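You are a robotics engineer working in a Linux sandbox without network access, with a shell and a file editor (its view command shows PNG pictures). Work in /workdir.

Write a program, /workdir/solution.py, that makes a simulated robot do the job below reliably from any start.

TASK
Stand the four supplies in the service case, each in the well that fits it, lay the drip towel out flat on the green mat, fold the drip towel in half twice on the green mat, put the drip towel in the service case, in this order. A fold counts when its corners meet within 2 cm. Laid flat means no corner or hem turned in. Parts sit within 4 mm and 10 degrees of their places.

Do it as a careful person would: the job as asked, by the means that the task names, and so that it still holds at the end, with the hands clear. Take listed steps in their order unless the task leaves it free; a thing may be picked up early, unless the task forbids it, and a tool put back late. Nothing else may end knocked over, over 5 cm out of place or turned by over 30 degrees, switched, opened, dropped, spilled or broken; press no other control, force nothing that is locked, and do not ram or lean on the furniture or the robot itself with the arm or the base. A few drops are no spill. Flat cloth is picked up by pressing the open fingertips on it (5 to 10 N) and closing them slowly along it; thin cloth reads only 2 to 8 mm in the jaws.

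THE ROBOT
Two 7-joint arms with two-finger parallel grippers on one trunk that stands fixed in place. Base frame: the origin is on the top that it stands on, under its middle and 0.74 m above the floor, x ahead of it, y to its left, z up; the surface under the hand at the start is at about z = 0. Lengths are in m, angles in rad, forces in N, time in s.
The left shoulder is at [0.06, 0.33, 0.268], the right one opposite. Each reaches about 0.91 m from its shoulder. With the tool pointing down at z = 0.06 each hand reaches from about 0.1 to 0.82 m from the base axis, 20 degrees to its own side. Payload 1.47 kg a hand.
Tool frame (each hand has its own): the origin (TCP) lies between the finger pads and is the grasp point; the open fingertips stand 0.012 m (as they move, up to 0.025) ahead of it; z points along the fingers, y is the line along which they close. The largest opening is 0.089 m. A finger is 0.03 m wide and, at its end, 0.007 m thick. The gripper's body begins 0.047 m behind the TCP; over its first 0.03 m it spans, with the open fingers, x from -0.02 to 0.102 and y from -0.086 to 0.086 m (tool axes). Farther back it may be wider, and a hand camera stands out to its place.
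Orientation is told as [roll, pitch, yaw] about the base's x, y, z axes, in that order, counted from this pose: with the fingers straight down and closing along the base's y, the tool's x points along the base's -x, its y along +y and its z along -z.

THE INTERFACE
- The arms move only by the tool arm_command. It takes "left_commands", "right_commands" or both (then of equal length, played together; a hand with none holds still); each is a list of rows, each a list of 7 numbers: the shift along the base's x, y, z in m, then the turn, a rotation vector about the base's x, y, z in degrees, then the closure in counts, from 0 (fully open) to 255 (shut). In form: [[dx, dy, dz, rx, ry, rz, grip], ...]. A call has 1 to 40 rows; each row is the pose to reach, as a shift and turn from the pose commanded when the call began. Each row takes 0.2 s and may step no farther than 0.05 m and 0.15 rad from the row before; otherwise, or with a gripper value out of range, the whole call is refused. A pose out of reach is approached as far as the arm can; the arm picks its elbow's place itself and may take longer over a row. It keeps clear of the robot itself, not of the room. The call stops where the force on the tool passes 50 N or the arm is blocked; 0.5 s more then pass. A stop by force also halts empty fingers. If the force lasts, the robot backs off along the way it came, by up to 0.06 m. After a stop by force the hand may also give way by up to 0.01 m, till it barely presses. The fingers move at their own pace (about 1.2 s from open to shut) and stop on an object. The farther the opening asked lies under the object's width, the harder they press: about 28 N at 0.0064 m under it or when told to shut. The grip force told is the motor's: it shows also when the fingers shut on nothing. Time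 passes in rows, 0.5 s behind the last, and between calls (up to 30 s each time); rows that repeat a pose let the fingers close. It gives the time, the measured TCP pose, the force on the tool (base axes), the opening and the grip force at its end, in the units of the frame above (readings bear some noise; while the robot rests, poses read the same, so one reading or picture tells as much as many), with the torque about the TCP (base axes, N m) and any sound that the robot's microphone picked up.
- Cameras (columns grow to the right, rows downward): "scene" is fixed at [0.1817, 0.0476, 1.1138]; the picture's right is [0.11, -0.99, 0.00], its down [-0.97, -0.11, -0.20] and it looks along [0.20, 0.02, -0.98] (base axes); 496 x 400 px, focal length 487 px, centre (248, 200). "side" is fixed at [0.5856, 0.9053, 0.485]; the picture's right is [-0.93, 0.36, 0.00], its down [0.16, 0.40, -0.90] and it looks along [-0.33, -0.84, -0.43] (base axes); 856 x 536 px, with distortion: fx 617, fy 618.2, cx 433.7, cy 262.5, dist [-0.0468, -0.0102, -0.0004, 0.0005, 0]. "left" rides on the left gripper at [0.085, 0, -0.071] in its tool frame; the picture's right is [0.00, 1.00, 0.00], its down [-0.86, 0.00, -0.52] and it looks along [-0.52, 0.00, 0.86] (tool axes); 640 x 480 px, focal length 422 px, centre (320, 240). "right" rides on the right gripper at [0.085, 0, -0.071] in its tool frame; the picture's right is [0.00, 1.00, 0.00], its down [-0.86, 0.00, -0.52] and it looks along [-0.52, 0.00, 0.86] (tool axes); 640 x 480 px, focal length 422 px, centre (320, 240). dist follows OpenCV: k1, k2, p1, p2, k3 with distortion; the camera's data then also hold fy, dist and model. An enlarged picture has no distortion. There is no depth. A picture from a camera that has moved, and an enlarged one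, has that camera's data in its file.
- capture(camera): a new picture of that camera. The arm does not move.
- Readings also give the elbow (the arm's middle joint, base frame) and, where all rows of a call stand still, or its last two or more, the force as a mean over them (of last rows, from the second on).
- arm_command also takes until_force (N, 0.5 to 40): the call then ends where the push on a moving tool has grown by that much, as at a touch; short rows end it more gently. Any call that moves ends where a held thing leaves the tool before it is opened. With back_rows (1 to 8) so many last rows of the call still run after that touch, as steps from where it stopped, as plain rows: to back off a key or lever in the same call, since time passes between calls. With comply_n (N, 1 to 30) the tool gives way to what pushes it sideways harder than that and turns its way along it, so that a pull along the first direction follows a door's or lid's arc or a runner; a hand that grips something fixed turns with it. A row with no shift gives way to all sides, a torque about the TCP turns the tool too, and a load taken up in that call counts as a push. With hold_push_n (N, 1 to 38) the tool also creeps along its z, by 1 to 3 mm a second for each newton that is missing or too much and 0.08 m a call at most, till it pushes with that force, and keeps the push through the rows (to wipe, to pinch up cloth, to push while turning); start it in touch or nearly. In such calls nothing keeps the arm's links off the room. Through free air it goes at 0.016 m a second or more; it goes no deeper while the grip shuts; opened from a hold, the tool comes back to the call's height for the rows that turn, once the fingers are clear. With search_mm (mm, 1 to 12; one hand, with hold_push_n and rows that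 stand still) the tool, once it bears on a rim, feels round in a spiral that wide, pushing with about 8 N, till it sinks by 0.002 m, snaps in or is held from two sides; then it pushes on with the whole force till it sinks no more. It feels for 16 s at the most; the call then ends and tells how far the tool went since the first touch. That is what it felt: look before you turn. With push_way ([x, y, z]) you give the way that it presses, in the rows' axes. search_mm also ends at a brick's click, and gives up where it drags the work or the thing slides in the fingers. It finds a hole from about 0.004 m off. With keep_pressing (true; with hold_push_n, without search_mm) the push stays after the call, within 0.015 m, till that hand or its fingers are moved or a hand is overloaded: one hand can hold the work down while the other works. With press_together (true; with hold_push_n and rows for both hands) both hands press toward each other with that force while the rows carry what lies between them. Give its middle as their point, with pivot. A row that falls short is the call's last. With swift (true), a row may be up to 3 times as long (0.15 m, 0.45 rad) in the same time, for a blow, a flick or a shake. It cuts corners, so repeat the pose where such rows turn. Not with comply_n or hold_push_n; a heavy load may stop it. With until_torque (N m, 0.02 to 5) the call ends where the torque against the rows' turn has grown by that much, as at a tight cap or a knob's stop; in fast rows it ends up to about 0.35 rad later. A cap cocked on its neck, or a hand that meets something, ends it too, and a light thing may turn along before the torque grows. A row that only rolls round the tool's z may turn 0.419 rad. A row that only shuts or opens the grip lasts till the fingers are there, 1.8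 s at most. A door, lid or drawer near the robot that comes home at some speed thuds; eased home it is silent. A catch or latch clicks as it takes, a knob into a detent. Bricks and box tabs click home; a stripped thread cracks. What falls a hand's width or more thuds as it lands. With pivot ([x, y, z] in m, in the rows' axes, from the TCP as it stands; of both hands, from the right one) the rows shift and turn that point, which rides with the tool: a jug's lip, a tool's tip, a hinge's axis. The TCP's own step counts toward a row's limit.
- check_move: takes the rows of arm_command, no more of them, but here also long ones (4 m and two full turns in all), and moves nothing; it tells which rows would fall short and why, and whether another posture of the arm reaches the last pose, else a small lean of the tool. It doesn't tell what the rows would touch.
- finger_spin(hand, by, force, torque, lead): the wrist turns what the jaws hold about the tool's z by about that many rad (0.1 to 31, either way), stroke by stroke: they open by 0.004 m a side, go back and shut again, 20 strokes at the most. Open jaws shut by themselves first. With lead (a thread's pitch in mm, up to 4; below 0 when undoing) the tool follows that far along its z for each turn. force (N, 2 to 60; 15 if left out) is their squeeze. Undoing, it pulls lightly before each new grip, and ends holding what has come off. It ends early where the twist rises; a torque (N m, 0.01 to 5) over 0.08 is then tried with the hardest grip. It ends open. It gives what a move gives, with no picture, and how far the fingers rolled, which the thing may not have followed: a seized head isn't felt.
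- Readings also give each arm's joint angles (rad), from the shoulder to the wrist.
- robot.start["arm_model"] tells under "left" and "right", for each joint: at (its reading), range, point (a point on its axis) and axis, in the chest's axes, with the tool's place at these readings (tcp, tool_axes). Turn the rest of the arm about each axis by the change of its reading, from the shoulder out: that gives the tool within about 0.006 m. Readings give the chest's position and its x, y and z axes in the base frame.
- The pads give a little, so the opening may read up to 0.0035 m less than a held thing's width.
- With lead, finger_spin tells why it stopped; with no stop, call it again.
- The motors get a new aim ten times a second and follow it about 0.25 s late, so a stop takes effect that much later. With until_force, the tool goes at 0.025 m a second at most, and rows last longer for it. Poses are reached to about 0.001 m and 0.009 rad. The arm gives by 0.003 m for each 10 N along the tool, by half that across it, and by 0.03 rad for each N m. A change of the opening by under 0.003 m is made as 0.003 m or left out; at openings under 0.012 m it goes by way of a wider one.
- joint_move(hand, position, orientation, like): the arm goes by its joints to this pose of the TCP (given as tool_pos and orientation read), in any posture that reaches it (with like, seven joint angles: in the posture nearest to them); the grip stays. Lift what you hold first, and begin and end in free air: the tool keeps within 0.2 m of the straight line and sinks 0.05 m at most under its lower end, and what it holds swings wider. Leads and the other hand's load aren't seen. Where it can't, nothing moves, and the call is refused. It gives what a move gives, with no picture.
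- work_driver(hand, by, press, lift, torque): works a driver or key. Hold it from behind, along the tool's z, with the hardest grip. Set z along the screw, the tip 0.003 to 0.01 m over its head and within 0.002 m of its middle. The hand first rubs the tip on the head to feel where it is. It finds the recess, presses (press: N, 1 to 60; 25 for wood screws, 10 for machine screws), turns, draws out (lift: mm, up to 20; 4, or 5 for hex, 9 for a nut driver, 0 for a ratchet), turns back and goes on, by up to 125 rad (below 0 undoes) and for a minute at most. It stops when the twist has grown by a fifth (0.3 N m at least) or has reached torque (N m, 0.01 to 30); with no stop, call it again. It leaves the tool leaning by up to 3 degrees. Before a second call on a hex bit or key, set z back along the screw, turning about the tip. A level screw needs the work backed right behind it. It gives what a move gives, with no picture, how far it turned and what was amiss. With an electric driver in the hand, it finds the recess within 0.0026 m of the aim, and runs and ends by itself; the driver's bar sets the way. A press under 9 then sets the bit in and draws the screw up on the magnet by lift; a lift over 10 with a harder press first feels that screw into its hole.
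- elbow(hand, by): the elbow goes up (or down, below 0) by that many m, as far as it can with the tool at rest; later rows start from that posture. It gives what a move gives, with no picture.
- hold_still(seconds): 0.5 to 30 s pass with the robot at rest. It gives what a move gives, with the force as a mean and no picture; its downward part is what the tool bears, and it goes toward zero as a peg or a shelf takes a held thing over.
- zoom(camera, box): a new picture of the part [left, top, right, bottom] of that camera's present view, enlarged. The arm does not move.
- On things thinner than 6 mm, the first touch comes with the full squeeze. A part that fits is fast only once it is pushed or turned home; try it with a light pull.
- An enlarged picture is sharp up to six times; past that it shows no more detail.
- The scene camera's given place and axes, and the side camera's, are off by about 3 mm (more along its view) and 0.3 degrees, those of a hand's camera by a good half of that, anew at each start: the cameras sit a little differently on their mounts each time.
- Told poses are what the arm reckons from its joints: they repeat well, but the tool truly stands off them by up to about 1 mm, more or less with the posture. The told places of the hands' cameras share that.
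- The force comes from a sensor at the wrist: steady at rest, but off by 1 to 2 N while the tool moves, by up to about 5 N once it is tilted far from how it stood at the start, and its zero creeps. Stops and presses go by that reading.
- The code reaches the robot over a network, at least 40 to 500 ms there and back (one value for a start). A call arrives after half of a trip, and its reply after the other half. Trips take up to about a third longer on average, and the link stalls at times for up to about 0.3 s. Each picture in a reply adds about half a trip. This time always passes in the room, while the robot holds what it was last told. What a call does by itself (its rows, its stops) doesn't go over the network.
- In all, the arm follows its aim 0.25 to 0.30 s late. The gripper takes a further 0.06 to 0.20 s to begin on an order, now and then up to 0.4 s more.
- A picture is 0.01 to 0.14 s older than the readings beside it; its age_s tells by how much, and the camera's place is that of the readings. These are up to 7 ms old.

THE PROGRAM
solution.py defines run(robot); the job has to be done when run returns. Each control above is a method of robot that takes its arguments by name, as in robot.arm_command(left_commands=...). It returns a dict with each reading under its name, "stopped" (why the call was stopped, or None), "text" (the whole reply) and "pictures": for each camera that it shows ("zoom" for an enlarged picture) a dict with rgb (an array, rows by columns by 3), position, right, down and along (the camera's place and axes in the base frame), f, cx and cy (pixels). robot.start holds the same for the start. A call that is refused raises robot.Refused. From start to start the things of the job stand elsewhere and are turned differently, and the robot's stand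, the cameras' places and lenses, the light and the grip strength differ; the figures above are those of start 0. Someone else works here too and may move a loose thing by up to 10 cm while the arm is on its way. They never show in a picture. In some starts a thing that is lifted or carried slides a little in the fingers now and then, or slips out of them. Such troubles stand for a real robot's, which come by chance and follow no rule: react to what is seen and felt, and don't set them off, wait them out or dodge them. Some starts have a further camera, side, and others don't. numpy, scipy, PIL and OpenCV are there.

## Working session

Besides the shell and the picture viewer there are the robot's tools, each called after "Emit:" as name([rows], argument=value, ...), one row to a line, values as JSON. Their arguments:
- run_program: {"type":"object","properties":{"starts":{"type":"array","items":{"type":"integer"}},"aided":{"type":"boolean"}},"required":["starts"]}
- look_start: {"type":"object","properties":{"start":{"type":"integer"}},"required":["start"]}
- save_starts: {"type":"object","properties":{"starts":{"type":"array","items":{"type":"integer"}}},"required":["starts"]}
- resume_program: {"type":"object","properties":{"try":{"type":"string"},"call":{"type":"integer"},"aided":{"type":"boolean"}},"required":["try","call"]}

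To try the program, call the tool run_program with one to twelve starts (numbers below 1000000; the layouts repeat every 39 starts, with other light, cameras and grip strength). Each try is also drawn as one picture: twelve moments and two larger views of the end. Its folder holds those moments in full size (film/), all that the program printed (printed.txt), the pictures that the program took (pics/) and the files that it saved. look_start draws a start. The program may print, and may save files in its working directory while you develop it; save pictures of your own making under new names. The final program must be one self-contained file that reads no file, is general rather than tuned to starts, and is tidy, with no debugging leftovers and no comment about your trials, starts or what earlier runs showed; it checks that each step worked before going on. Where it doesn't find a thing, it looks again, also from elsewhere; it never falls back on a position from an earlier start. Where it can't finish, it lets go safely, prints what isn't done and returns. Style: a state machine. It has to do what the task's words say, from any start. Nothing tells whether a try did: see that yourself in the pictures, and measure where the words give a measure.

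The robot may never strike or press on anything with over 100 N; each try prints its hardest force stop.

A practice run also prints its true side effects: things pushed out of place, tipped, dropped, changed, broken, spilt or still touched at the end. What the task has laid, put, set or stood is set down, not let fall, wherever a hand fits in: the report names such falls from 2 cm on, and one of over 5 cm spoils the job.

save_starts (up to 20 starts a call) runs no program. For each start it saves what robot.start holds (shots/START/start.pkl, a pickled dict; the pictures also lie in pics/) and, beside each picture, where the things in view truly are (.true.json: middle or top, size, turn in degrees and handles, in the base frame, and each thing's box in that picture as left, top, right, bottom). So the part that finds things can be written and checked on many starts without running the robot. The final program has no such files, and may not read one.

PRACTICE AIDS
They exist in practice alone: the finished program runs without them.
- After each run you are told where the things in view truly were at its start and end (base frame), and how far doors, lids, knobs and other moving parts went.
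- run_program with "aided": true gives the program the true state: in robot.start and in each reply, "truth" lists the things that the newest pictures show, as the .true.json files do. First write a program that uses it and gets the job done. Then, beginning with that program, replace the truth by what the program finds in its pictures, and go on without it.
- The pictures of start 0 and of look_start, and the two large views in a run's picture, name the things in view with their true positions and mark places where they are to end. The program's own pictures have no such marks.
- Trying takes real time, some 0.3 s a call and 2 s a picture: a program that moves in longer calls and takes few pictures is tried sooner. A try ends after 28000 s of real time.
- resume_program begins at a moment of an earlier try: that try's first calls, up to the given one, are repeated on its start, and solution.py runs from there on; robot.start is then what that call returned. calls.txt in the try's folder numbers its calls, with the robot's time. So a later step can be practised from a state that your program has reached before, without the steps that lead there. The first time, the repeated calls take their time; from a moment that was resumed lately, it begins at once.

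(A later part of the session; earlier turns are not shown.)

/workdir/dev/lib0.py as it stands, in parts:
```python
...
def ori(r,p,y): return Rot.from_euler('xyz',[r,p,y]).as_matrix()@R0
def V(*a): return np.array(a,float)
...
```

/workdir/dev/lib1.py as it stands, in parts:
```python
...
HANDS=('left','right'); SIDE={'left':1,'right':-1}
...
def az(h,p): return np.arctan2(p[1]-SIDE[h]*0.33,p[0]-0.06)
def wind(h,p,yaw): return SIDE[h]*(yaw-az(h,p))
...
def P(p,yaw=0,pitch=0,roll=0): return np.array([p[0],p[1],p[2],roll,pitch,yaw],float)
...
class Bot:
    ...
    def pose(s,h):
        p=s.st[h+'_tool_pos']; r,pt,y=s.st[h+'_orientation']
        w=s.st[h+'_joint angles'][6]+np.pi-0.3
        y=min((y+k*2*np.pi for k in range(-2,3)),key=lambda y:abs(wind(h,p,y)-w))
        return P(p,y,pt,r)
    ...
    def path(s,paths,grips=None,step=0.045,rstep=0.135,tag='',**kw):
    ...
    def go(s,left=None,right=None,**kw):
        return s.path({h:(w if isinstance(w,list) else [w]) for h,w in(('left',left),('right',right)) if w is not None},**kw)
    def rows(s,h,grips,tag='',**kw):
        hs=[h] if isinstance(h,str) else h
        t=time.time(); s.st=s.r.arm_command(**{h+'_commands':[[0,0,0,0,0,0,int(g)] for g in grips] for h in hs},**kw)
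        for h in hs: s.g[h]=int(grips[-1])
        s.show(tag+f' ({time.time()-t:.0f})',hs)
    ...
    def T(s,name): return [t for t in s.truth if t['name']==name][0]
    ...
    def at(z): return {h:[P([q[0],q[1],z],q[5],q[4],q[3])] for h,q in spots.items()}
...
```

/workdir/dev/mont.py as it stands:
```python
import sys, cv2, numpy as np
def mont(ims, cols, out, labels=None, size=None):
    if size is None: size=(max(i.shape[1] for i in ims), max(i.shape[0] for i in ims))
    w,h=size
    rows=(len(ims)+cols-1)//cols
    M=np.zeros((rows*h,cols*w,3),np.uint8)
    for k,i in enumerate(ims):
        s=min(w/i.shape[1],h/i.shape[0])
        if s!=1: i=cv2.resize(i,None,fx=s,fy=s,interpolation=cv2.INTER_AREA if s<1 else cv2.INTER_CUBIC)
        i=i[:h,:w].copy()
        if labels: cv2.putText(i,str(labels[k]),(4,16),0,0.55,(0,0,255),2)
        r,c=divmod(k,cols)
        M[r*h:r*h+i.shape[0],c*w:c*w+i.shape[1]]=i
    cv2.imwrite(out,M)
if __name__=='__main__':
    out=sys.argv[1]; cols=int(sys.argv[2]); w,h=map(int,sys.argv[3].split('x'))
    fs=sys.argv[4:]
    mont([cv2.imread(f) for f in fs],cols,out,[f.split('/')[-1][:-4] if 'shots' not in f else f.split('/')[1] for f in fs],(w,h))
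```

View /workdir/dev/m0.png

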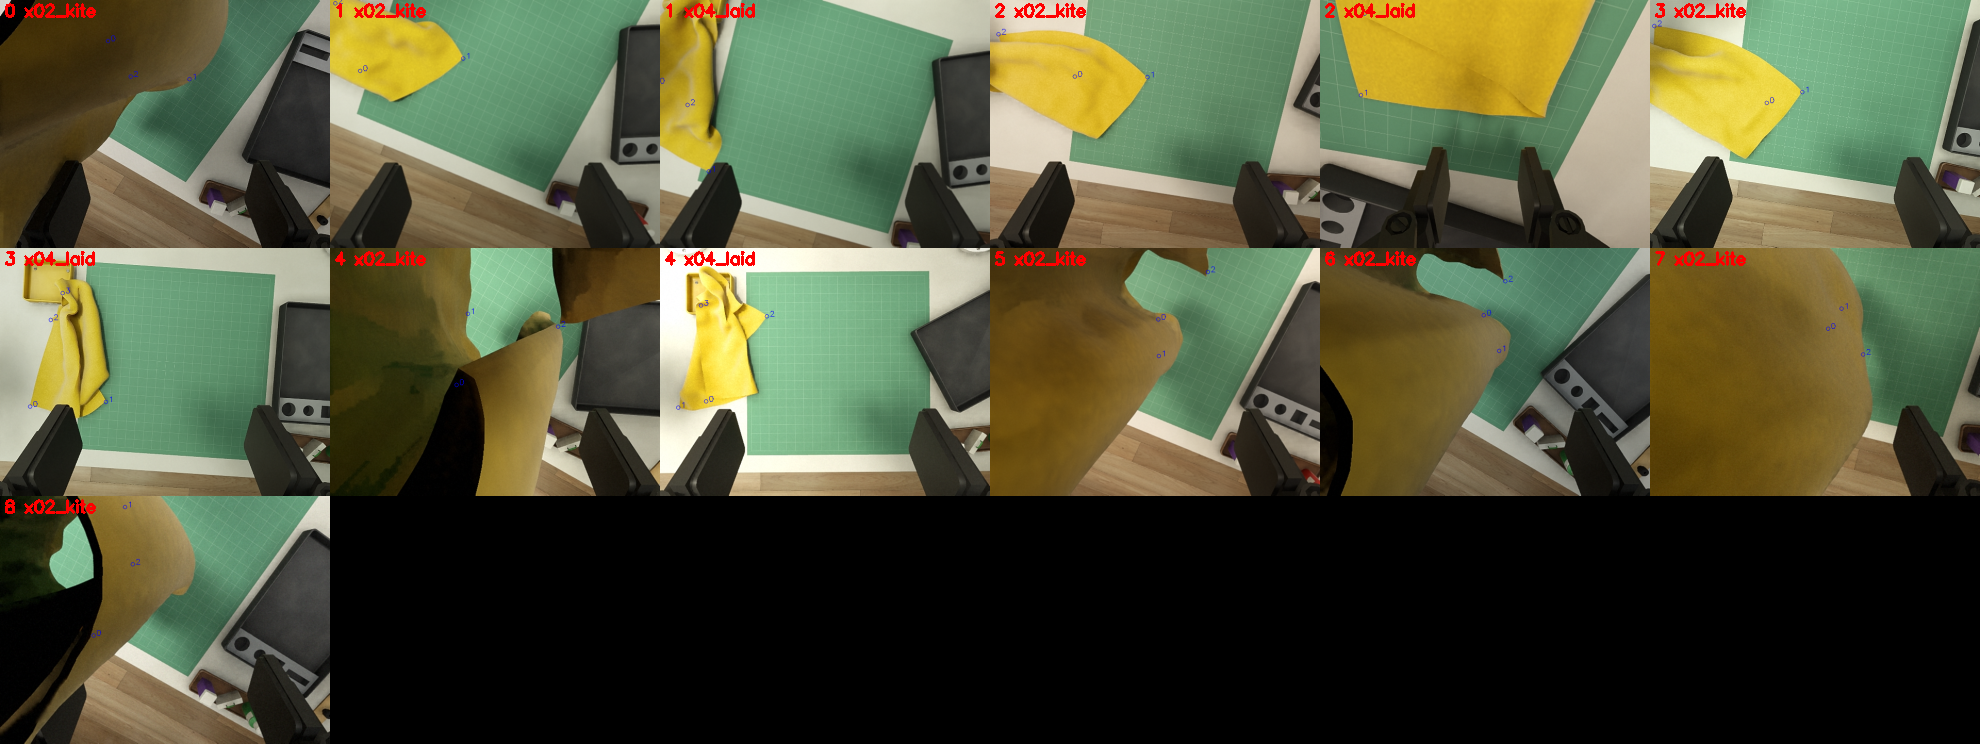

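```bash
cd /workdir; for s in 1 2 7; do echo == $s; sed -E 's/F=\[[^]]*\] //g; s/ +/ /g; s/g=[0-9.]+ //g' runs/006_start$s/log.txt | cut -c1-330 | tail -n +3| grep -v -E "pinch|shut|ease" ; done; python3 dev/mont.py dev/m0.png 4 496x400 runs/006_start1/film/{05,09,10}* runs/006_start7/film/10* runs/006_start2/film/{08,09,10,11}*
```

```text
== 1
[8.8] down (7) | r [ 0.338 -0.518 0.03 0. -0.009 -3.532] w=0.05 q=[ 0.2 0. -0.8 2.7 0. 0.4 -0.2] e=[ 0.11 -0.36 0.56]
[20.0] up (5) | r [ 0.338 -0.518 0.078 0.005 -0.002 -3.529] w=0.0028 q=[ 0.1 -0.2 -0.7 2.7 -0.3 0.6 -0. ] e=[ 0.04 -0.37 0.56]
[24.3] (19) | r [ 0.42 -0.034 0.47 0. 0.002 -3.14 ] w=0.0028 q=[ 0.6 0.1 0.1 1.2 -0. 1.8 0.7] e=[ 0.12 -0.28 0.55]
[29.6] (21) | r [ 0.421 -0.605 0.041 -0.004 -0.001 -3.145] w=0.0028 q=[-0. 0.3 -0.6 2.3 0.3 0.6 -0.9] e=[ 0.2 -0.36 0.53]
[32.5] (11) | l [ 0.453 -0.15 0.335 0.002 0.33 0.424] w=0.0888 q=[ 0.7 0.9 0.1 0.4 0.2 1.9 -1.8] e=[0.25 0.15 0.41]
Q [ 0.5264 -0.342 ] [-0.9704 -0.2414]
[34.8] down (7) | l [ 0.482 -0.244 0.227 -0.004 0.168 1.096] w=0.05 q=[ 0.9 1.1 0. 0.4 0.1 1.6 -1.1] e=[0.24 0.11 0.36]
[40.8] up (4) | l [ 0.48 -0.244 0.226 -0.002 0.166 1.096] w=0.0 q=[ 0.9 1.1 0. 0.3 0.1 1.6 -1.1] e=[0.24 0.11 0.35]
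[44.5] raise (13) | l [ 0.54 -0.034 0.36 0.001 0.004 1.817] w=0.0 q=[ 0.7 0.5 -0.1 0.9 0. 1.7 -0.7] e=[0.21 0.21 0.5 ] | r [ 0.54 -0.399 0.36 0.007 -0.002 -3.138] w=0.0028 q=[ 0.3 0. -0.4 1.6 0. 1.5 -0.2] e=[ 0.12 -0.33 0.56]
[50.2] taut (18) | l [ 0.54 0.029 0.361 -0.002 -0.004 1.817] w=0.0 q=[ 0.6 0.4 -0.1 1.2 0. 1.6 -0.8] e=[0.18 0.24 0.53] | r [ 0.54 -0.458 0.36 -0.002 0. -3.147] w=0.0028 q=[ 0.2 0.1 -0.5 1.6 0. 1.5 -0.3] e=[ 0.13 -0.34 0.56]
span 0.4868
[54.2] lay (15) stopped in row 15 (left hand): the force on the tool passed its limit at 50 N (the readings are from | l [ 0.23 0.028 0.047 -0.002 -0.009 1.817] w=0.0 q=[ 0.9 -0. 0.2 2.7 0. 0.5 -0.3] e=[0.08 0.29 0.56] | r [ 0.229 -0.458 0.045 -0.009 0. -3.147] w=0.0028 q=[-0.2 -0.6 -0.7 3.1 -0.6 0.6 -0.2] e=[-0.08 -0.34 0.53]
 ['stops so far: 1, the hardest at 50 N']
[55.8] (6) | l [ 0.23 0.028 0.047 -0.002 -0.01 1.817] w=0.04 q=[ 0.9 -0. 0.2 2.7 0. 0.5 -0.3] e=[0.08 0.29 0.56] | r [ 0.23 -0.458 0.046 -0.007 0. -3.147] w=0.0408 q=[-0.2 -0.6 -0.7 3.1 -0.6 0.6 -0.2] e=[-0.08 -0.34 0.53]
 ['stops so far: 1, the hardest at 50 N']
[57.0] (4) stopped in row 3 (right hand): the arm was blocked (forearm on something outside); the commanded pos | l [ 0.245 0.041 0.089 -0.007 0.004 1.818] w=0.04 q=[ 0.8 -0.2 0.2 2.7 0. 0.6 -0.4] e=[0.05 0.33 0.57] | r [ 0.24 -0.475 0.082 0. -0.007 -3.145] w=0.0408 q=[-0.2 -0.7 -0.6 3. -0.6 0.8 -0.3] e=[-0.1 -0.33 0.52]
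 ['the right forearm leant on something, up to 72 N', 'hardest press of base, trunk or arm so far: 69 N', 'stops so far: 2, the hardest at 50 N']
[60.4] (6) | l [ 0.394 -0.172 0.344 0.004 0.45 0.285] w=0.0888 q=[ 0.8 0.9 0.1 0.5 0.3 2. -1.9] e=[0.24 0.15 0.42] | r [ 0.396 -0.569 0.272 -0.002 -0.004 -3.147] w=0.0408 q=[ 0.1 -0.3 -0.7 2.1 -0.2 1.2 -0.5] e=[ 0.02 -0.37 0.56]
 ['the right forearm leant on something, up to 13 N', 'hardest press of base, trunk or arm so far: 69 N', 'stops so far: 2, the hardest at 50 N']
== 2
[7.3] down (5) | r [ 0.336 -0.429 0.03 0. -0.004 -0.719] w=0.0499 q=[ 1. -1.1 -1.5 2.8 -1.4 1.2 -1.8] e=[-0.04 -0.58 0.39]
[15.9] up (6) | r [ 0.335 -0.429 0.076 0.004 -0.003 -0.717] w=0.0029 q=[ 0.9 -1.2 -1.3 2.8 -1.2 1.3 -1.9] e=[-0.06 -0.57 0.4 ]
[20.9] (26) | r [ 0.42 0.075 0.471 -0.002 0.002 -0.003] w=0.0029 q=[ 1. 0.7 -0.9 0.4 0.7 2.2 -2.4] e=[ 0.2 -0.17 0.47]
[25.9] (22) | r [ 0.419 -0.456 0.04 0.003 -0.003 0.001] w=0.0029 q=[ 1.4 -0.6 -1.8 2.5 -0.9 0.7 -2.8] e=[ 0.08 -0.5 0.51]
[29.3] (14) | l [ 0.462 -0.083 0.344 0.004 0.403 0.166] w=0.0888 q=[ 0.8 0.9 -0.5 0.4 0.7 2.2 -2.3] e=[0.26 0.17 0.42]
Q [ 0.5224 -0.1979] [-0.9764 -0.2159]
[33.0] down (14) | l [ 0.51 -0.201 0.031 0. 0.002 1.787] w=0.0499 q=[ 1.3 1.2 -0.8 1. 0.8 1.2 -0.8] e=[0.19 0.07 0.34]
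[42.2] up (6) | l [ 0.511 -0.2 0.071 0.002 -0.002 1.787] w=0.0029 q=[ 1.2 1.2 -0.8 0.9 0.8 1.3 -0.8] e=[0.19 0.08 0.35]
[45.9] raise (17) | l [ 0.54 0.069 0.36 -0.002 0. 1.787] w=0.0029 q=[ 1.3 0.5 -1.2 1.3 0.4 1.6 -1.1] e=[0.14 0.19 0.52] | r [ 0.541 -0.202 0.36 -0.002 0.002 0. ] w=0.0029 q=[ 1.4 0.2 -1.2 1.6 0.2 1.5 -3. ] e=[ 0.12 -0.27 0.55]
[47.8] taut (7) stopped in row 6 (right hand): the force on the tool changed by as much as was asked; the commanded | l [0.54 0.081 0.361 0. 0.002 1.787] w=0.0029 q=[ 1.4 0.5 -1.2 1.3 0.4 1.6 -1.1] e=[0.14 0.2 0.52] | r [ 0.54 -0.212 0.36 0. 0.002 0. ] w=0.0029 q=[ 1.4 0.2 -1.2 1.6 0.2 1.5 -3. ] e=[ 0.12 -0.28 0.55]
span 0.2928
[51.5] lay (13) | l [ 0.221 0.081 0.037 -0.005 0.004 1.786] w=0.0029 q=[ 2.9 0.5 -1.7 2.8 0.9 0.6 -1. ] e=[-0.06 0.25 0.53] | r [ 0.22 -0.212 0.035 -0.002 0. 0. ] w=0.0029 q=[ 1.1 -0.6 -0.7 3.2 -0.8 0.6 -2.1] e=[ 0.02 -0.47 0.53]
[54.0] (7) | l [ 0.22 0.081 0.035 -0.005 0.005 1.786] w=0.0408 q=[ 2.9 0.5 -1.7 2.8 0.9 0.6 -1. ] e=[-0.06 0.25 0.53] | r [ 0.221 -0.211 0.035 -0.002 0. 0. ] w=0.0408 q=[ 1.1 -0.6 -0.7 3.1 -0.8 0.6 -2.1] e=[ 0.02 -0.47 0.53]
[56.0] (4) stopped in row 3 (left hand): the arm was blocked (upper arm on something outside); the commanded po | l [0.25 0.104 0.095 0.002 0.017 1.791] w=0.0408 q=[ 3. 0.7 -2. 2.8 0.9 0.9 -1.1] e=[-0.11 0.25 0.5 ] | r [ 0.239 -0.235 0.095 0.007 -0.005 0. ] w=0.0408 q=[ 1. -1. -0.7 3.1 -0.7 1. -2.2] e=[-0.04 -0.53 0.46]
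 ['the left upper arm leant on something, up to 54 N', 'hardest press of base, trunk or arm so far: 54 N', 'stops so far: 1']
[57.3] (1) stopped in row 1 (left hand): the arm was blocked; the commanded pose is now the measured one | l [0.25 0.103 0.094 0.002 0.017 1.793] w=0.0408 q=[ 2.9 0.8 -2. 2.8 0.9 1. -1.2] e=[-0.12 0.24 0.48] | r [ 0.239 -0.235 0.095 0.007 -0.005 0. ] w=0.0408 q=[ 1. -1. -0.7 3.1 -0.7 1. -2.2] e=[-0.04 -0.53 0.46]
 ['the left upper arm leant on something, up to 56 N', 'hardest press of base, trunk or arm so far: 56 N', 'stops so far: 2']
== 7
[8.2] down (4) | r [ 0.379 -0.349 0.03 0.004 -0.002 -0.909] w=0.0499 q=[-1.4 -0.2 1.5 2.8 0.6 0.5 -2.7] e=[ 0.1 -0.26 0.55]
[20.2] up (6) | r [ 0.379 -0.349 0.078 0.004 -0.005 -0.913] w=0.0027 q=[-1.1 -0.5 1.1 2.7 0.6 0.7 -2.8] e=[ 0.05 -0.21 0.54]
[24.3] (22) | r [ 0.42 0.067 0.477 0.002 0.001 -0.002] w=0.0027 q=[-2.1 -0.7 2.1 0.4 0.8 2.2 -2.5] e=[ 0.2 -0.17 0.48]
[25.1] (4) | r [0.42 0.07 0.476 0.005 0.001 0. ] w=0.0027 q=[-2.1 -0.7 2.1 0.4 0.8 2.2 -2.5] e=[ 0.2 -0.17 0.47]
[29.4] (17) stopped in row 13 (left hand): the force on the tool passed its limit at 63 N (the readings are from | l [ 0.464 0.059 0.335 -0.194 0.342 0.101] w=0.0889 q=[ 2.6 -1.2 -1.1 1.5 -0.8 1.9 -1.7] e=[0.32 0.42 0.39]
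 ['stops so far: 1, the hardest at 63 N']
```

View /workdir/dev/m0.png

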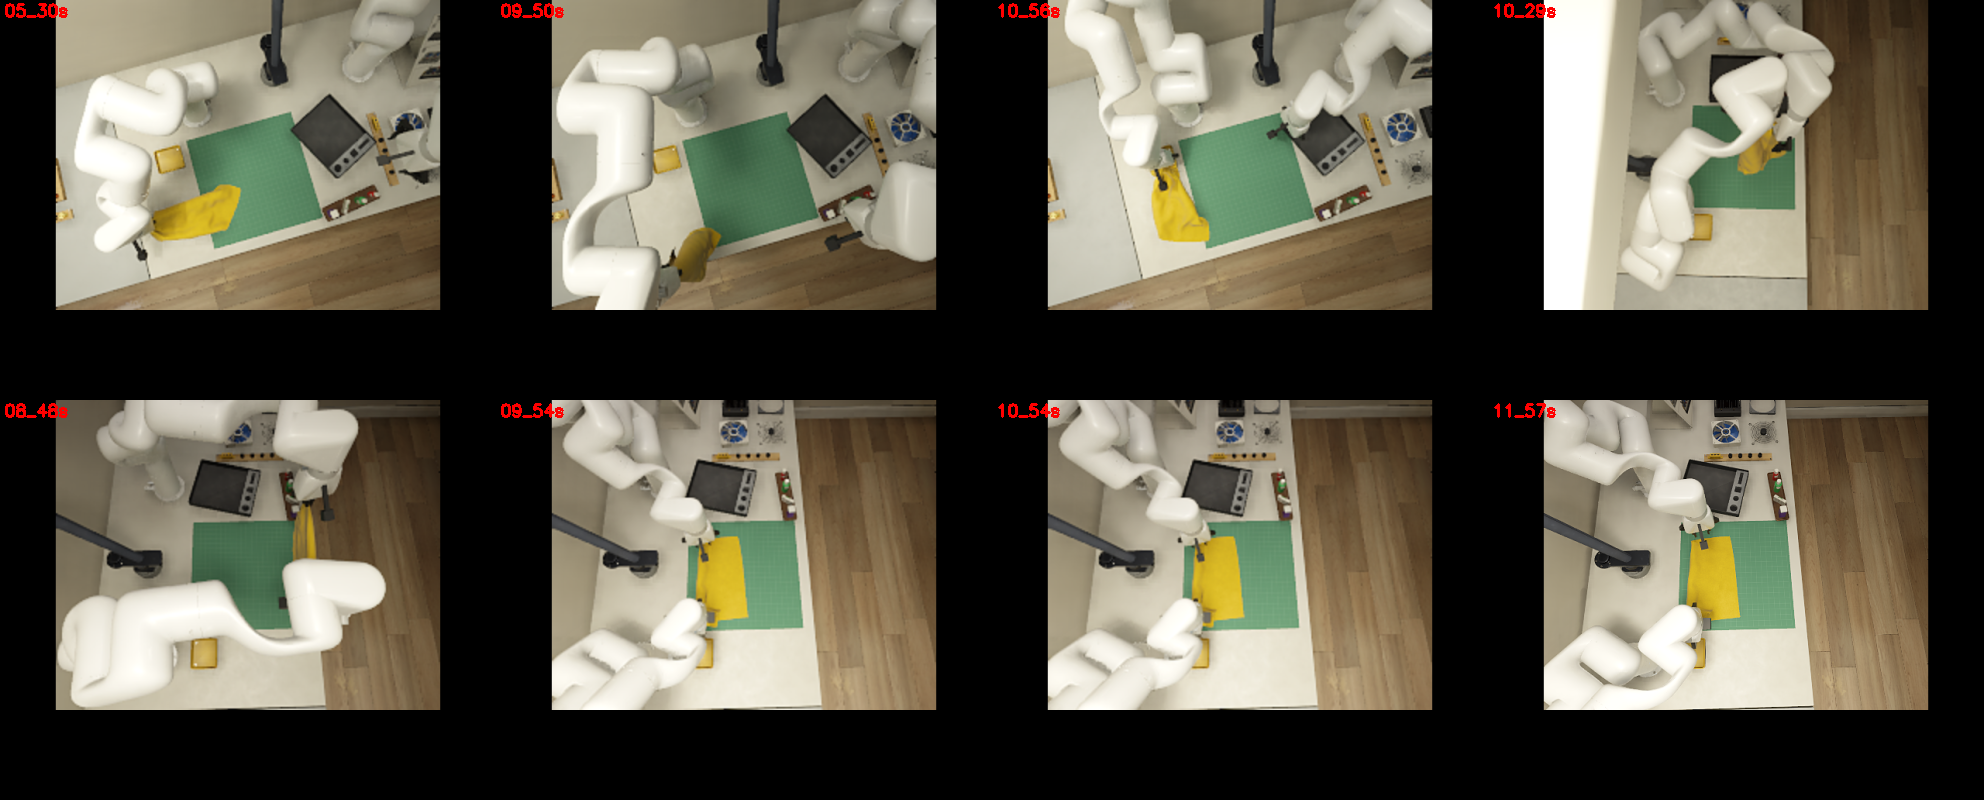

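```bash
cd /workdir
cat > dev/kin.py <<'E'
import numpy as np
from scipy.spatial.transform import Rotation as Rot
def rodr(a,t):
    K=np.array([[0,-a[2],a[1]],[a[2],0,-a[0]],[-a[1],a[0],0]]); return np.eye(3)+np.sin(t)*K+(1-np.cos(t))*K@K
class Kin:
    def __init__(s,m,chest):
        s.at=np.array(m['at']); s.pt=np.array(m['point'])+chest; s.ax=np.array(m['axis']); s.ax/=np.linalg.norm(s.ax,axis=1)[:,None]
        s.tcp=np.array(m['tcp'])+chest; s.R=np.array(m['tool_axes']).T; s.lim=np.array(m['range'])
    def fk(s,q):
        R=np.eye(3); t=np.zeros(3); P=[];A=[]
        for i in range(7):
            P.append(R@s.pt[i]+t); A.append(R@s.ax[i])
            Q=rodr(s.ax[i],q[i]-s.at[i]); t=t+R@(s.pt[i]-Q@s.pt[i]); R=R@Q
        p=R@s.tcp+t; P=np.array(P);A=np.array(A)
        return p,R@s.R,P,np.vstack([np.cross(A,p-P).T,A.T])
E
cat > solution.py <<'E'
import sys,os; sys.path.insert(0,'/workdir/dev')
from lib1 import *
def run(robot):
    S=int(os.getcwd().split('start')[-1]); rng=np.random.default_rng(S)
    b=Bot(robot); rec=[]
    def keep(tag): rec.append((tag,{k:v for k,v in b.st.items() if k not in('pictures','truth')})); pickle.dump(rec,open('rec.pkl','wb'))
    keep('start')
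    for i in range(14):
        tg={}
        for h in HANDS:
            p=V(rng.uniform(0.40,0.58),SIDE[h]*rng.uniform(0.2,0.36),rng.uniform(0.16,0.3))
            tg[h]=P(p,az(h,p)+SIDE[h]*rng.uniform(0.3,4.5) if i%3==2 else b.pose(h)[5],rng.uniform(0,0.5)*(i%2))
            if wind(h,p,tg[h][5])<0.4: tg[h][5]=az(h,p)+SIDE[h]*0.4
        b.go(**tg); keep('go')
        if i%5==4: b.rows(HANDS,[0]*10); keep('still')
E
```

```text
(no output)
```

Emit:
run_program(starts=[0,5])

```text
start 0: the program ran to its end; ended at 40 s after 16 calls; force stops 0; side effects: none; picture: runs/007_start0/film.png
truly, at the start (base frame, m): service case middle [0.318, 0.353, 0.015], turned -75.0 degrees; inhibitor bottle middle [0.541, 0.398, 0.04], turned 104.0 degrees; dye dropper middle [0.529, 0.448, 0.036], turned 104.0 degrees; test strip tub middle [0.568, 0.288, 0.032], turned 104.0 degrees; power bridge middle [0.555, 0.343, 0.024], turned 154.0 degrees; drip towel middle [0.413, -0.248, 0.019], its own corners [[0.484, -0.247, 0.001], [0.403, -0.164, 0.001], [0.355, -0.176, 0.001], [0.382, -0.396, 0.002]], 29% lying open; green mat top [0.37, 0.015, 0.0], turned -90.0 degrees; service case top [0.342, 0.359, 0.004], turned -75.0 degrees; brown supply tray middle [0.548, 0.371, 0.005], turned 104.0 degrees; fan nut middle [0.488, 0.52, 0.012], turned -90.0 degrees; fan nut middle [0.446, 0.52, 0.012], turned -90.0 degrees; fan nut middle [0.404, 0.52, 0.012], turned -90.0 degrees; fan nut middle [0.362, 0.52, 0.012], turned -90.0 degrees; finger guard middle [0.51, 0.645, 0.008], turned 95.0 degrees; fan hub middle [0.298, 0.52, 0.014], turned 90.0 degrees; radiator fan middle [0.345, 0.635, 0.013], turned 94.0 degrees
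truly, at the end (base frame, m): service case middle [0.318, 0.353, 0.015], turned -75.0 degrees; inhibitor bottle middle [0.541, 0.398, 0.04], turned 104.0 degrees; dye dropper middle [0.529, 0.448, 0.036], turned 104.0 degrees; test strip tub middle [0.568, 0.288, 0.032], turned 104.0 degrees; power bridge middle [0.555, 0.343, 0.024], turned 154.0 degrees; drip towel middle [0.413, -0.248, 0.019], its own corners [[0.484, -0.247, 0.001], [0.403, -0.164, 0.001], [0.355, -0.176, 0.001], [0.382, -0.396, 0.002]], 29% lying open; green mat top [0.37, 0.015, 0.0], turned -90.0 degrees; service case top [0.342, 0.359, 0.004], turned -75.0 degrees; brown supply tray middle [0.548, 0.371, 0.005], turned 104.0 degrees; fan nut middle [0.488, 0.52, 0.012], turned -90.0 degrees; fan nut middle [0.446, 0.52, 0.012], turned -90.0 degrees; fan nut middle [0.404, 0.52, 0.012], turned -90.0 degrees; fan nut middle [0.362, 0.52, 0.012], turned -90.0 degrees

start 5: the program ran to its end; ended at 48 s after 16 calls; force stops 0; side effects: none; picture: runs/007_start5/film.png
truly, at the start (base frame, m): service case middle [0.355, 0.39, 0.015], turned 90.0 degrees; inhibitor bottle middle [0.565, 0.437, 0.04], turned 92.0 degrees; dye dropper middle [0.563, 0.489, 0.036], turned 92.0 degrees; test strip tub middle [0.569, 0.324, 0.032], turned 92.0 degrees; power bridge middle [0.567, 0.381, 0.024], turned 142.0 degrees; drip towel middle [0.423, -0.249, 0.018], its own corners [[0.495, -0.252, 0.001], [0.419, -0.181, 0.001], [0.374, -0.168, 0.001], [0.338, -0.386, 0.001]], 30% lying open; green mat top [0.37, 0.065, 0.0], turned -90.0 degrees; service case top [0.331, 0.39, 0.004], turned 90.0 degrees; brown supply tray middle [0.566, 0.409, 0.005], turned 92.0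 degrees; fan nut middle [0.362, 0.57, 0.012], turned -90.0 degrees; fan nut middle [0.404, 0.57, 0.012], turned -90.0 degrees; fan hub middle [0.298, 0.57, 0.014], turned 90.0 degrees; fan nut middle [0.446, 0.57, 0.012], turned -90.0 degrees; fan nut middle [0.488, 0.57, 0.012], turned -90.0 degrees
truly, at the end (base frame, m): service case middle [0.355, 0.39, 0.015], turned 90.0 degrees; inhibitor bottle middle [0.565, 0.437, 0.04], turned 92.0 degrees; dye dropper middle [0.563, 0.489, 0.036], turned 92.0 degrees; test strip tub middle [0.569, 0.324, 0.032], turned 92.0 degrees; power bridge middle [0.567, 0.381, 0.024], turned 142.0 degrees; drip towel middle [0.423, -0.249, 0.018], its own corners [[0.495, -0.252, 0.001], [0.419, -0.181, 0.001], [0.374, -0.168, 0.001], [0.338, -0.386, 0.001]], 30% lying open; green mat top [0.37, 0.065, 0.0], turned -90.0 degrees; service case top [0.331, 0.39, 0.004], turned 90.0 degrees; brown supply tray middle [0.566, 0.409, 0.005], turned 92.0 degrees; fan nut middle [0.404, 0.57, 0.012], turned -90.0 degrees; fan nut middle [0.362, 0.57, 0.012], turned -90.0 degrees; fan nut middle [0.446, 0.57, 0.012], turned -90.0 degrees; fan nut middle [0.488, 0.57, 0.012], turned -90.0 degrees; fan hub middle [0.298, 0.57, 0.014], turned 90.0 degrees
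```

```bash
cd /workdir; cat > dev/t.py <<'E'
import sys,pickle; sys.path.insert(0,'/workdir/dev')
from lib1 import *; from kin import *
for S in (0,5):
  rec=pickle.load(open(f'runs/007_start{S}/rec.pkl','rb'))
  for h in HANDS:
    K=Kin(rec[0][1]['arm_model'][h],np.array(rec[0][1]['chest position']))
    print(S,h)
    for (_,a),(tag,b) in zip(rec,rec[1:]):
        qa,qb=np.array(a[h+'_joint angles']),np.array(b[h+'_joint angles'])
        def pose(st):
            p=st[h+'_tool_pos']; r,pt,y=st[h+'_orientation']; w=st[h+'_joint angles'][6]+np.pi-0.3
            return P(p,min((y+k*2*np.pi for k in range(-2,3)),key=lambda y:abs(wind(h,p,y)-w)),pt,r)
        A,B=pose(a),pose(b); q=qa.copy()
        for t in np.linspace(0,1,60):
            X=A+(B-A)*t
            for it in range(2):
                p,R,Pj,J=K.fk(q); e=np.r_[X[:3]-p,Rot.from_matrix(ori(*X[3:])@R.T).as_rotvec()]
                q+=J.T@np.linalg.solve(J@J.T+1e-5*np.eye(6),e)
        p,R,Pj,J=K.fk(qb)
        print(tag,qb.round(2),(qb-q).round(2),'fk',(p-B[:3]).round(3),(Pj[3]-b[h+'_elbow']).round(3)) if S==0 or h=='right' else 0
E
python3 dev/t.py
```

```text
0 left
go [ 1.95 -0.78 -1.52  2.1  -0.84  1.24 -2.13] [-0.    0.01 -0.    0.    0.01 -0.01 -0.  ] fk [0.001 0.001 0.   ] [-0.  0.  0.]
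go [ 1.56 -0.78 -1.21  2.   -0.73  1.48 -2.15] [-0. -0.  0. -0.  0. -0. -0.] fk [ 0. -0.  0.] [0.    0.    0.001]
go [ 2.01 -0.42 -1.78  1.96 -0.45  1.13 -0.74] [ 0. -0.  0.  0. -0.  0.  0.] fk [-0.    -0.    -0.001] [-0. -0.  0.]
go [ 1.67 -0.58 -1.6   1.9  -0.32  1.1  -1.  ] [ 0.  0. -0. -0.  0. -0. -0.] fk [-0.    -0.001 -0.   ] [ 0.    -0.001 -0.   ]
go [ 1.53 -0.32 -1.24  2.13 -0.33  1.13 -0.71] [-0.01  0.01  0.01  0.    0.02 -0.   -0.01] fk [ 0.    -0.001  0.   ] [-0. -0. -0.]
still [ 1.53 -0.32 -1.25  2.13 -0.33  1.14 -0.71] [ 0.  0. -0. -0.  0.  0. -0.] fk [-0. -0.  0.] [-0. -0. -0.]
go [ 1.12 -0.14 -0.88  2.19 -0.24  0.99  1.1 ] [-0.05  0.01  0.04 -0.    0.01 -0.   -0.01] fk [ 0. -0.  0.] [ 0.001  0.    -0.   ]
go [ 1.1   0.26 -0.95  1.9   0.24  1.11  0.79] [ 0.06  0.02 -0.07 -0.    0.03  0.01 -0.02] fk [-0.    -0.001  0.   ] [-0.  0. -0.]
go [ 1.23 -0.25 -0.86  2.42 -0.61  0.85  1.5 ] [ 0.01 -0.   -0.01  0.   -0.01  0.    0.  ] fk [-0.    -0.001 -0.   ] [-0.001  0.     0.   ]
go [ 1.32 -0.32 -0.95  2.16 -0.28  1.18  1.28] [ 0.01 -0.   -0.01 -0.   -0.    0.    0.  ] fk [0. 0. 0.] [-0.  0. -0.]
go [ 1.27  0.03 -1.09  1.96 -0.21  1.03  1.05] [-0.03 -0.    0.04 -0.   -0.   -0.    0.  ] fk [ 0.001 -0.     0.001] [-0.    -0.001  0.   ]
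still [ 1.27  0.03 -1.09  1.96 -0.2   1.03  1.05] [ 0. -0. -0.  0.  0.  0. -0.] fk [-0. -0. -0.] [ 0. -0.  0.]
go [ 1.13  0.15 -1.2   2.13  0.17  0.96  0.61] [ 0.05  0.02 -0.05 -0.    0.02  0.   -0.01] fk [ 0.  0. -0.] [-0.  0.  0.]
go [ 1.28  0.47 -1.28  2.06  0.02  0.84  1.34] [-0.01 -0.02  0.01  0.   -0.02 -0.    0.01] fk [ 0.    -0.001  0.   ] [ 0. -0.  0.]
go [ 2.22  0.46 -2.22  2.32  0.4   1.14  1.07] [-0.  0.  0.  0.  0.  0. -0.] fk [-0. -0. -0.] [ 0.    -0.001 -0.001]
go [ 1.72  0.32 -1.49  1.89  0.07  1.22  1.51] [-0.01 -0.06  0.04  0.   -0.06 -0.01  0.05] fk [ 0.    -0.001 -0.   ] [-0. -0.  0.]
0 right
go [ 0.2   0.05 -0.24  1.93  0.01  1.16 -2.74] [-0.01 -0.    0.01  0.   -0.   -0.    0.  ] fk [-0.    -0.001 -0.001] [ 0. -0. -0.]
go [ 0.32  0.17 -0.11  1.73  0.08  1.31 -2.52] [-0.01  0.    0.01 -0.   -0.    0.    0.  ] fk [0. 0. 0.] [-0.  0.  0.]
go [ 0.1  -0.38 -0.04  2.35 -0.01  1.17 -0.24] [-0.01  0.    0.01  0.    0.01  0.   -0.  ] fk [-0.001  0.    -0.001] [ 0.001 -0.001 -0.001]
go [ 0.17 -0.14 -0.03  2.47  0.12  0.46 -0.29] [ 0.  0.  0.  0. -0. -0.  0.] fk [ 0.  0. -0.] [0. 0. 0.]
go [ 0.16  0.13 -0.02  1.85  0.01  1.15 -0.18] [-0.  0.  0. -0. -0. -0. -0.] fk [ 0.     0.001 -0.   ] [ 0.  0. -0.]
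still [ 0.16  0.13 -0.02  1.85  0.01  1.15 -0.18] [ 0. -0.  0.  0. -0.  0. -0.] fk [-0.     0.001 -0.   ] [-0.  0. -0.]
go [ 0.22 -0.11  0.05  2.05 -0.05  1.1   0.5 ] [-0. -0.  0.  0.  0. -0. -0.] fk [-0. -0. -0.] [ 0.  0. -0.]
go [ 0.11 -0.12 -0.1   2.29 -0.02  0.98  0.23] [-0. -0.  0.  0.  0.  0. -0.] fk [-0. -0. -0.] [0.    0.001 0.   ]
go [ 0.06 -0.46  0.02  2.77 -0.32  0.4   0.56] [ 0.04  0.   -0.04 -0.   -0.04  0.01  0.03] fk [-0. -0. -0.] [-0.  0. -0.]
go [ 0.28  0.16 -0.2   1.88  0.04  1.11 -0.27] [ 0.01  0.   -0.01 -0.   -0.    0.   -0.  ] fk [0. 0. 0.] [0. 0. 0.]
go [ 0.23 -0.33 -0.26  2.52  0.08  0.6  -0.42] [-0.01  0.    0.   -0.    0.    0.   -0.01] fk [-0.    -0.001 -0.   ] [ 0.  0. -0.]
still [ 0.23 -0.33 -0.26  2.52  0.08  0.6  -0.42] [-0.  0. -0. -0.  0.  0. -0.] fk [-0. -0. -0.] [ 0.  0. -0.]
go [ 0.22  0.2  -0.29  2.    0.08  0.95 -0.44] [ 0.  0. -0.  0.  0. -0.  0.] fk [ 0.    -0.    -0.001] [ 0. -0. -0.]
go [ 0.31 -0.1  -0.14  2.39 -0.55  0.51  1.02] [ 0. -0. -0.  0. -0. -0.  0.] fk [0. 0. 0.] [-0.  0. -0.]
go [ 0.38 -0.45 -0.3   2.4  -0.14  1.18  0.58] [ 0.02 -0.   -0.02  0.   -0.01 -0.    0.  ] fk [ 0. -0. -0.] [ 0. -0. -0.]
go [ 0.45  0.14 -0.23  1.74  0.02  1.25  0.64] [-0.01 -0.    0.01  0.   -0.    0.    0.  ] fk [-0.    -0.001  0.   ] [-0.001 -0.     0.   ]
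5 left
5 right
go [ 0.03 -0.38  0.15  2.44  0.06  1.07 -2.8 ] [ 0.  0. -0. -0. -0.  0.  0.] fk [ 0. -0. -0.] [ 0. -0. -0.]
go [-0.12  0.14 -0.03  1.68  0.13  1.73 -2.83] [ 0.01  0.   -0.01 -0.    0.    0.   -0.  ] fk [ 0.  0. -0.] [0.001 0.    0.   ]
go [-0.31 -0.2   0.28  2.42  0.06  0.91 -0.03] [ 0.03  0.   -0.03 -0.   -0.01 -0.    0.01] fk [ 0. -0.  0.] [-0. -0.  0.]
go [-0.19 -0.1   0.48  2.19 -0.03  0.83  0.34] [ 0.01 -0.   -0.01  0.   -0.    0.    0.  ] fk [-0.    -0.001  0.   ] [0. 0. 0.]
go [-0.28 -0.36  0.3   2.4   0.12  1.08 -0.02] [-0.04 -0.    0.03 -0.    0.01  0.   -0.01] fk [0.    0.    0.001] [ 0. -0.  0.]
still [-0.28 -0.36  0.3   2.4   0.12  1.08 -0.02] [-0. -0. -0.  0. -0. -0.  0.] fk [-0. -0. -0.] [ 0. -0.  0.]
go [ 0.24  0.04 -0.05  1.8   0.21  1.67 -2.63] [ 0.03 -0.   -0.03 -0.    0.   -0.   -0.  ] fk [ 0.    -0.     0.001] [-0.    -0.001 -0.   ]
go [ 0.24 -0.08 -0.04  2.03  0.    1.2  -2.59] [-0. -0.  0.  0. -0. -0.  0.] fk [-0.  0. -0.] [ 0.    -0.     0.001]
go [ 0.17 -0.25 -0.14  2.21  0.04  1.34 -2.78] [ 0.  0.  0. -0.  0.  0. -0.] fk [ 0.     0.001 -0.   ] [ 0.001  0.    -0.   ]
go [-0.18 -0.03  0.24  1.89  0.    1.28  1.32] [ 0.03  0.   -0.03 -0.   -0.    0.    0.  ] fk [ 0.    -0.001  0.   ] [ 0.001 -0.     0.   ]
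go [-0.18 -0.22  0.49  2.31 -0.44  1.06  1.78] [-0.07 -0.01  0.06  0.    0.02 -0.01 -0.01] fk [ 0. -0.  0.] [-0.  0.  0.]
still [-0.18 -0.21  0.48  2.31 -0.44  1.06  1.77] [-0.  0. -0. -0. -0.  0. -0.] fk [ 0.    -0.001  0.   ] [0. 0. 0.]
go [-0.26 -0.09  0.21  1.96  0.02  1.26  1.2 ] [ 0. -0. -0.  0. -0.  0.  0.] fk [-0. -0.  0.] [0.    0.    0.001]
go [ 0.22 -0.29 -0.32  2.17  0.11  1.42 -2.34] [ 0.02 -0.   -0.02  0.   -0.01  0.    0.  ] fk [-0. -0. -0.] [0. 0. 0.]
go [ 0.33  0.12 -0.17  1.92  0.02  1.11 -2.08] [-0.01 -0.    0.01 -0.   -0.    0.    0.  ] fk [ 0. -0.  0.] [0. 0. 0.]
go [ 0.17  0.28 -0.2   1.69  0.31  1.4  -2.36] [-0.  0.  0. -0. -0. -0.  0.] fk [0.001 0.    0.   ] [0.001 0.    0.001]
```

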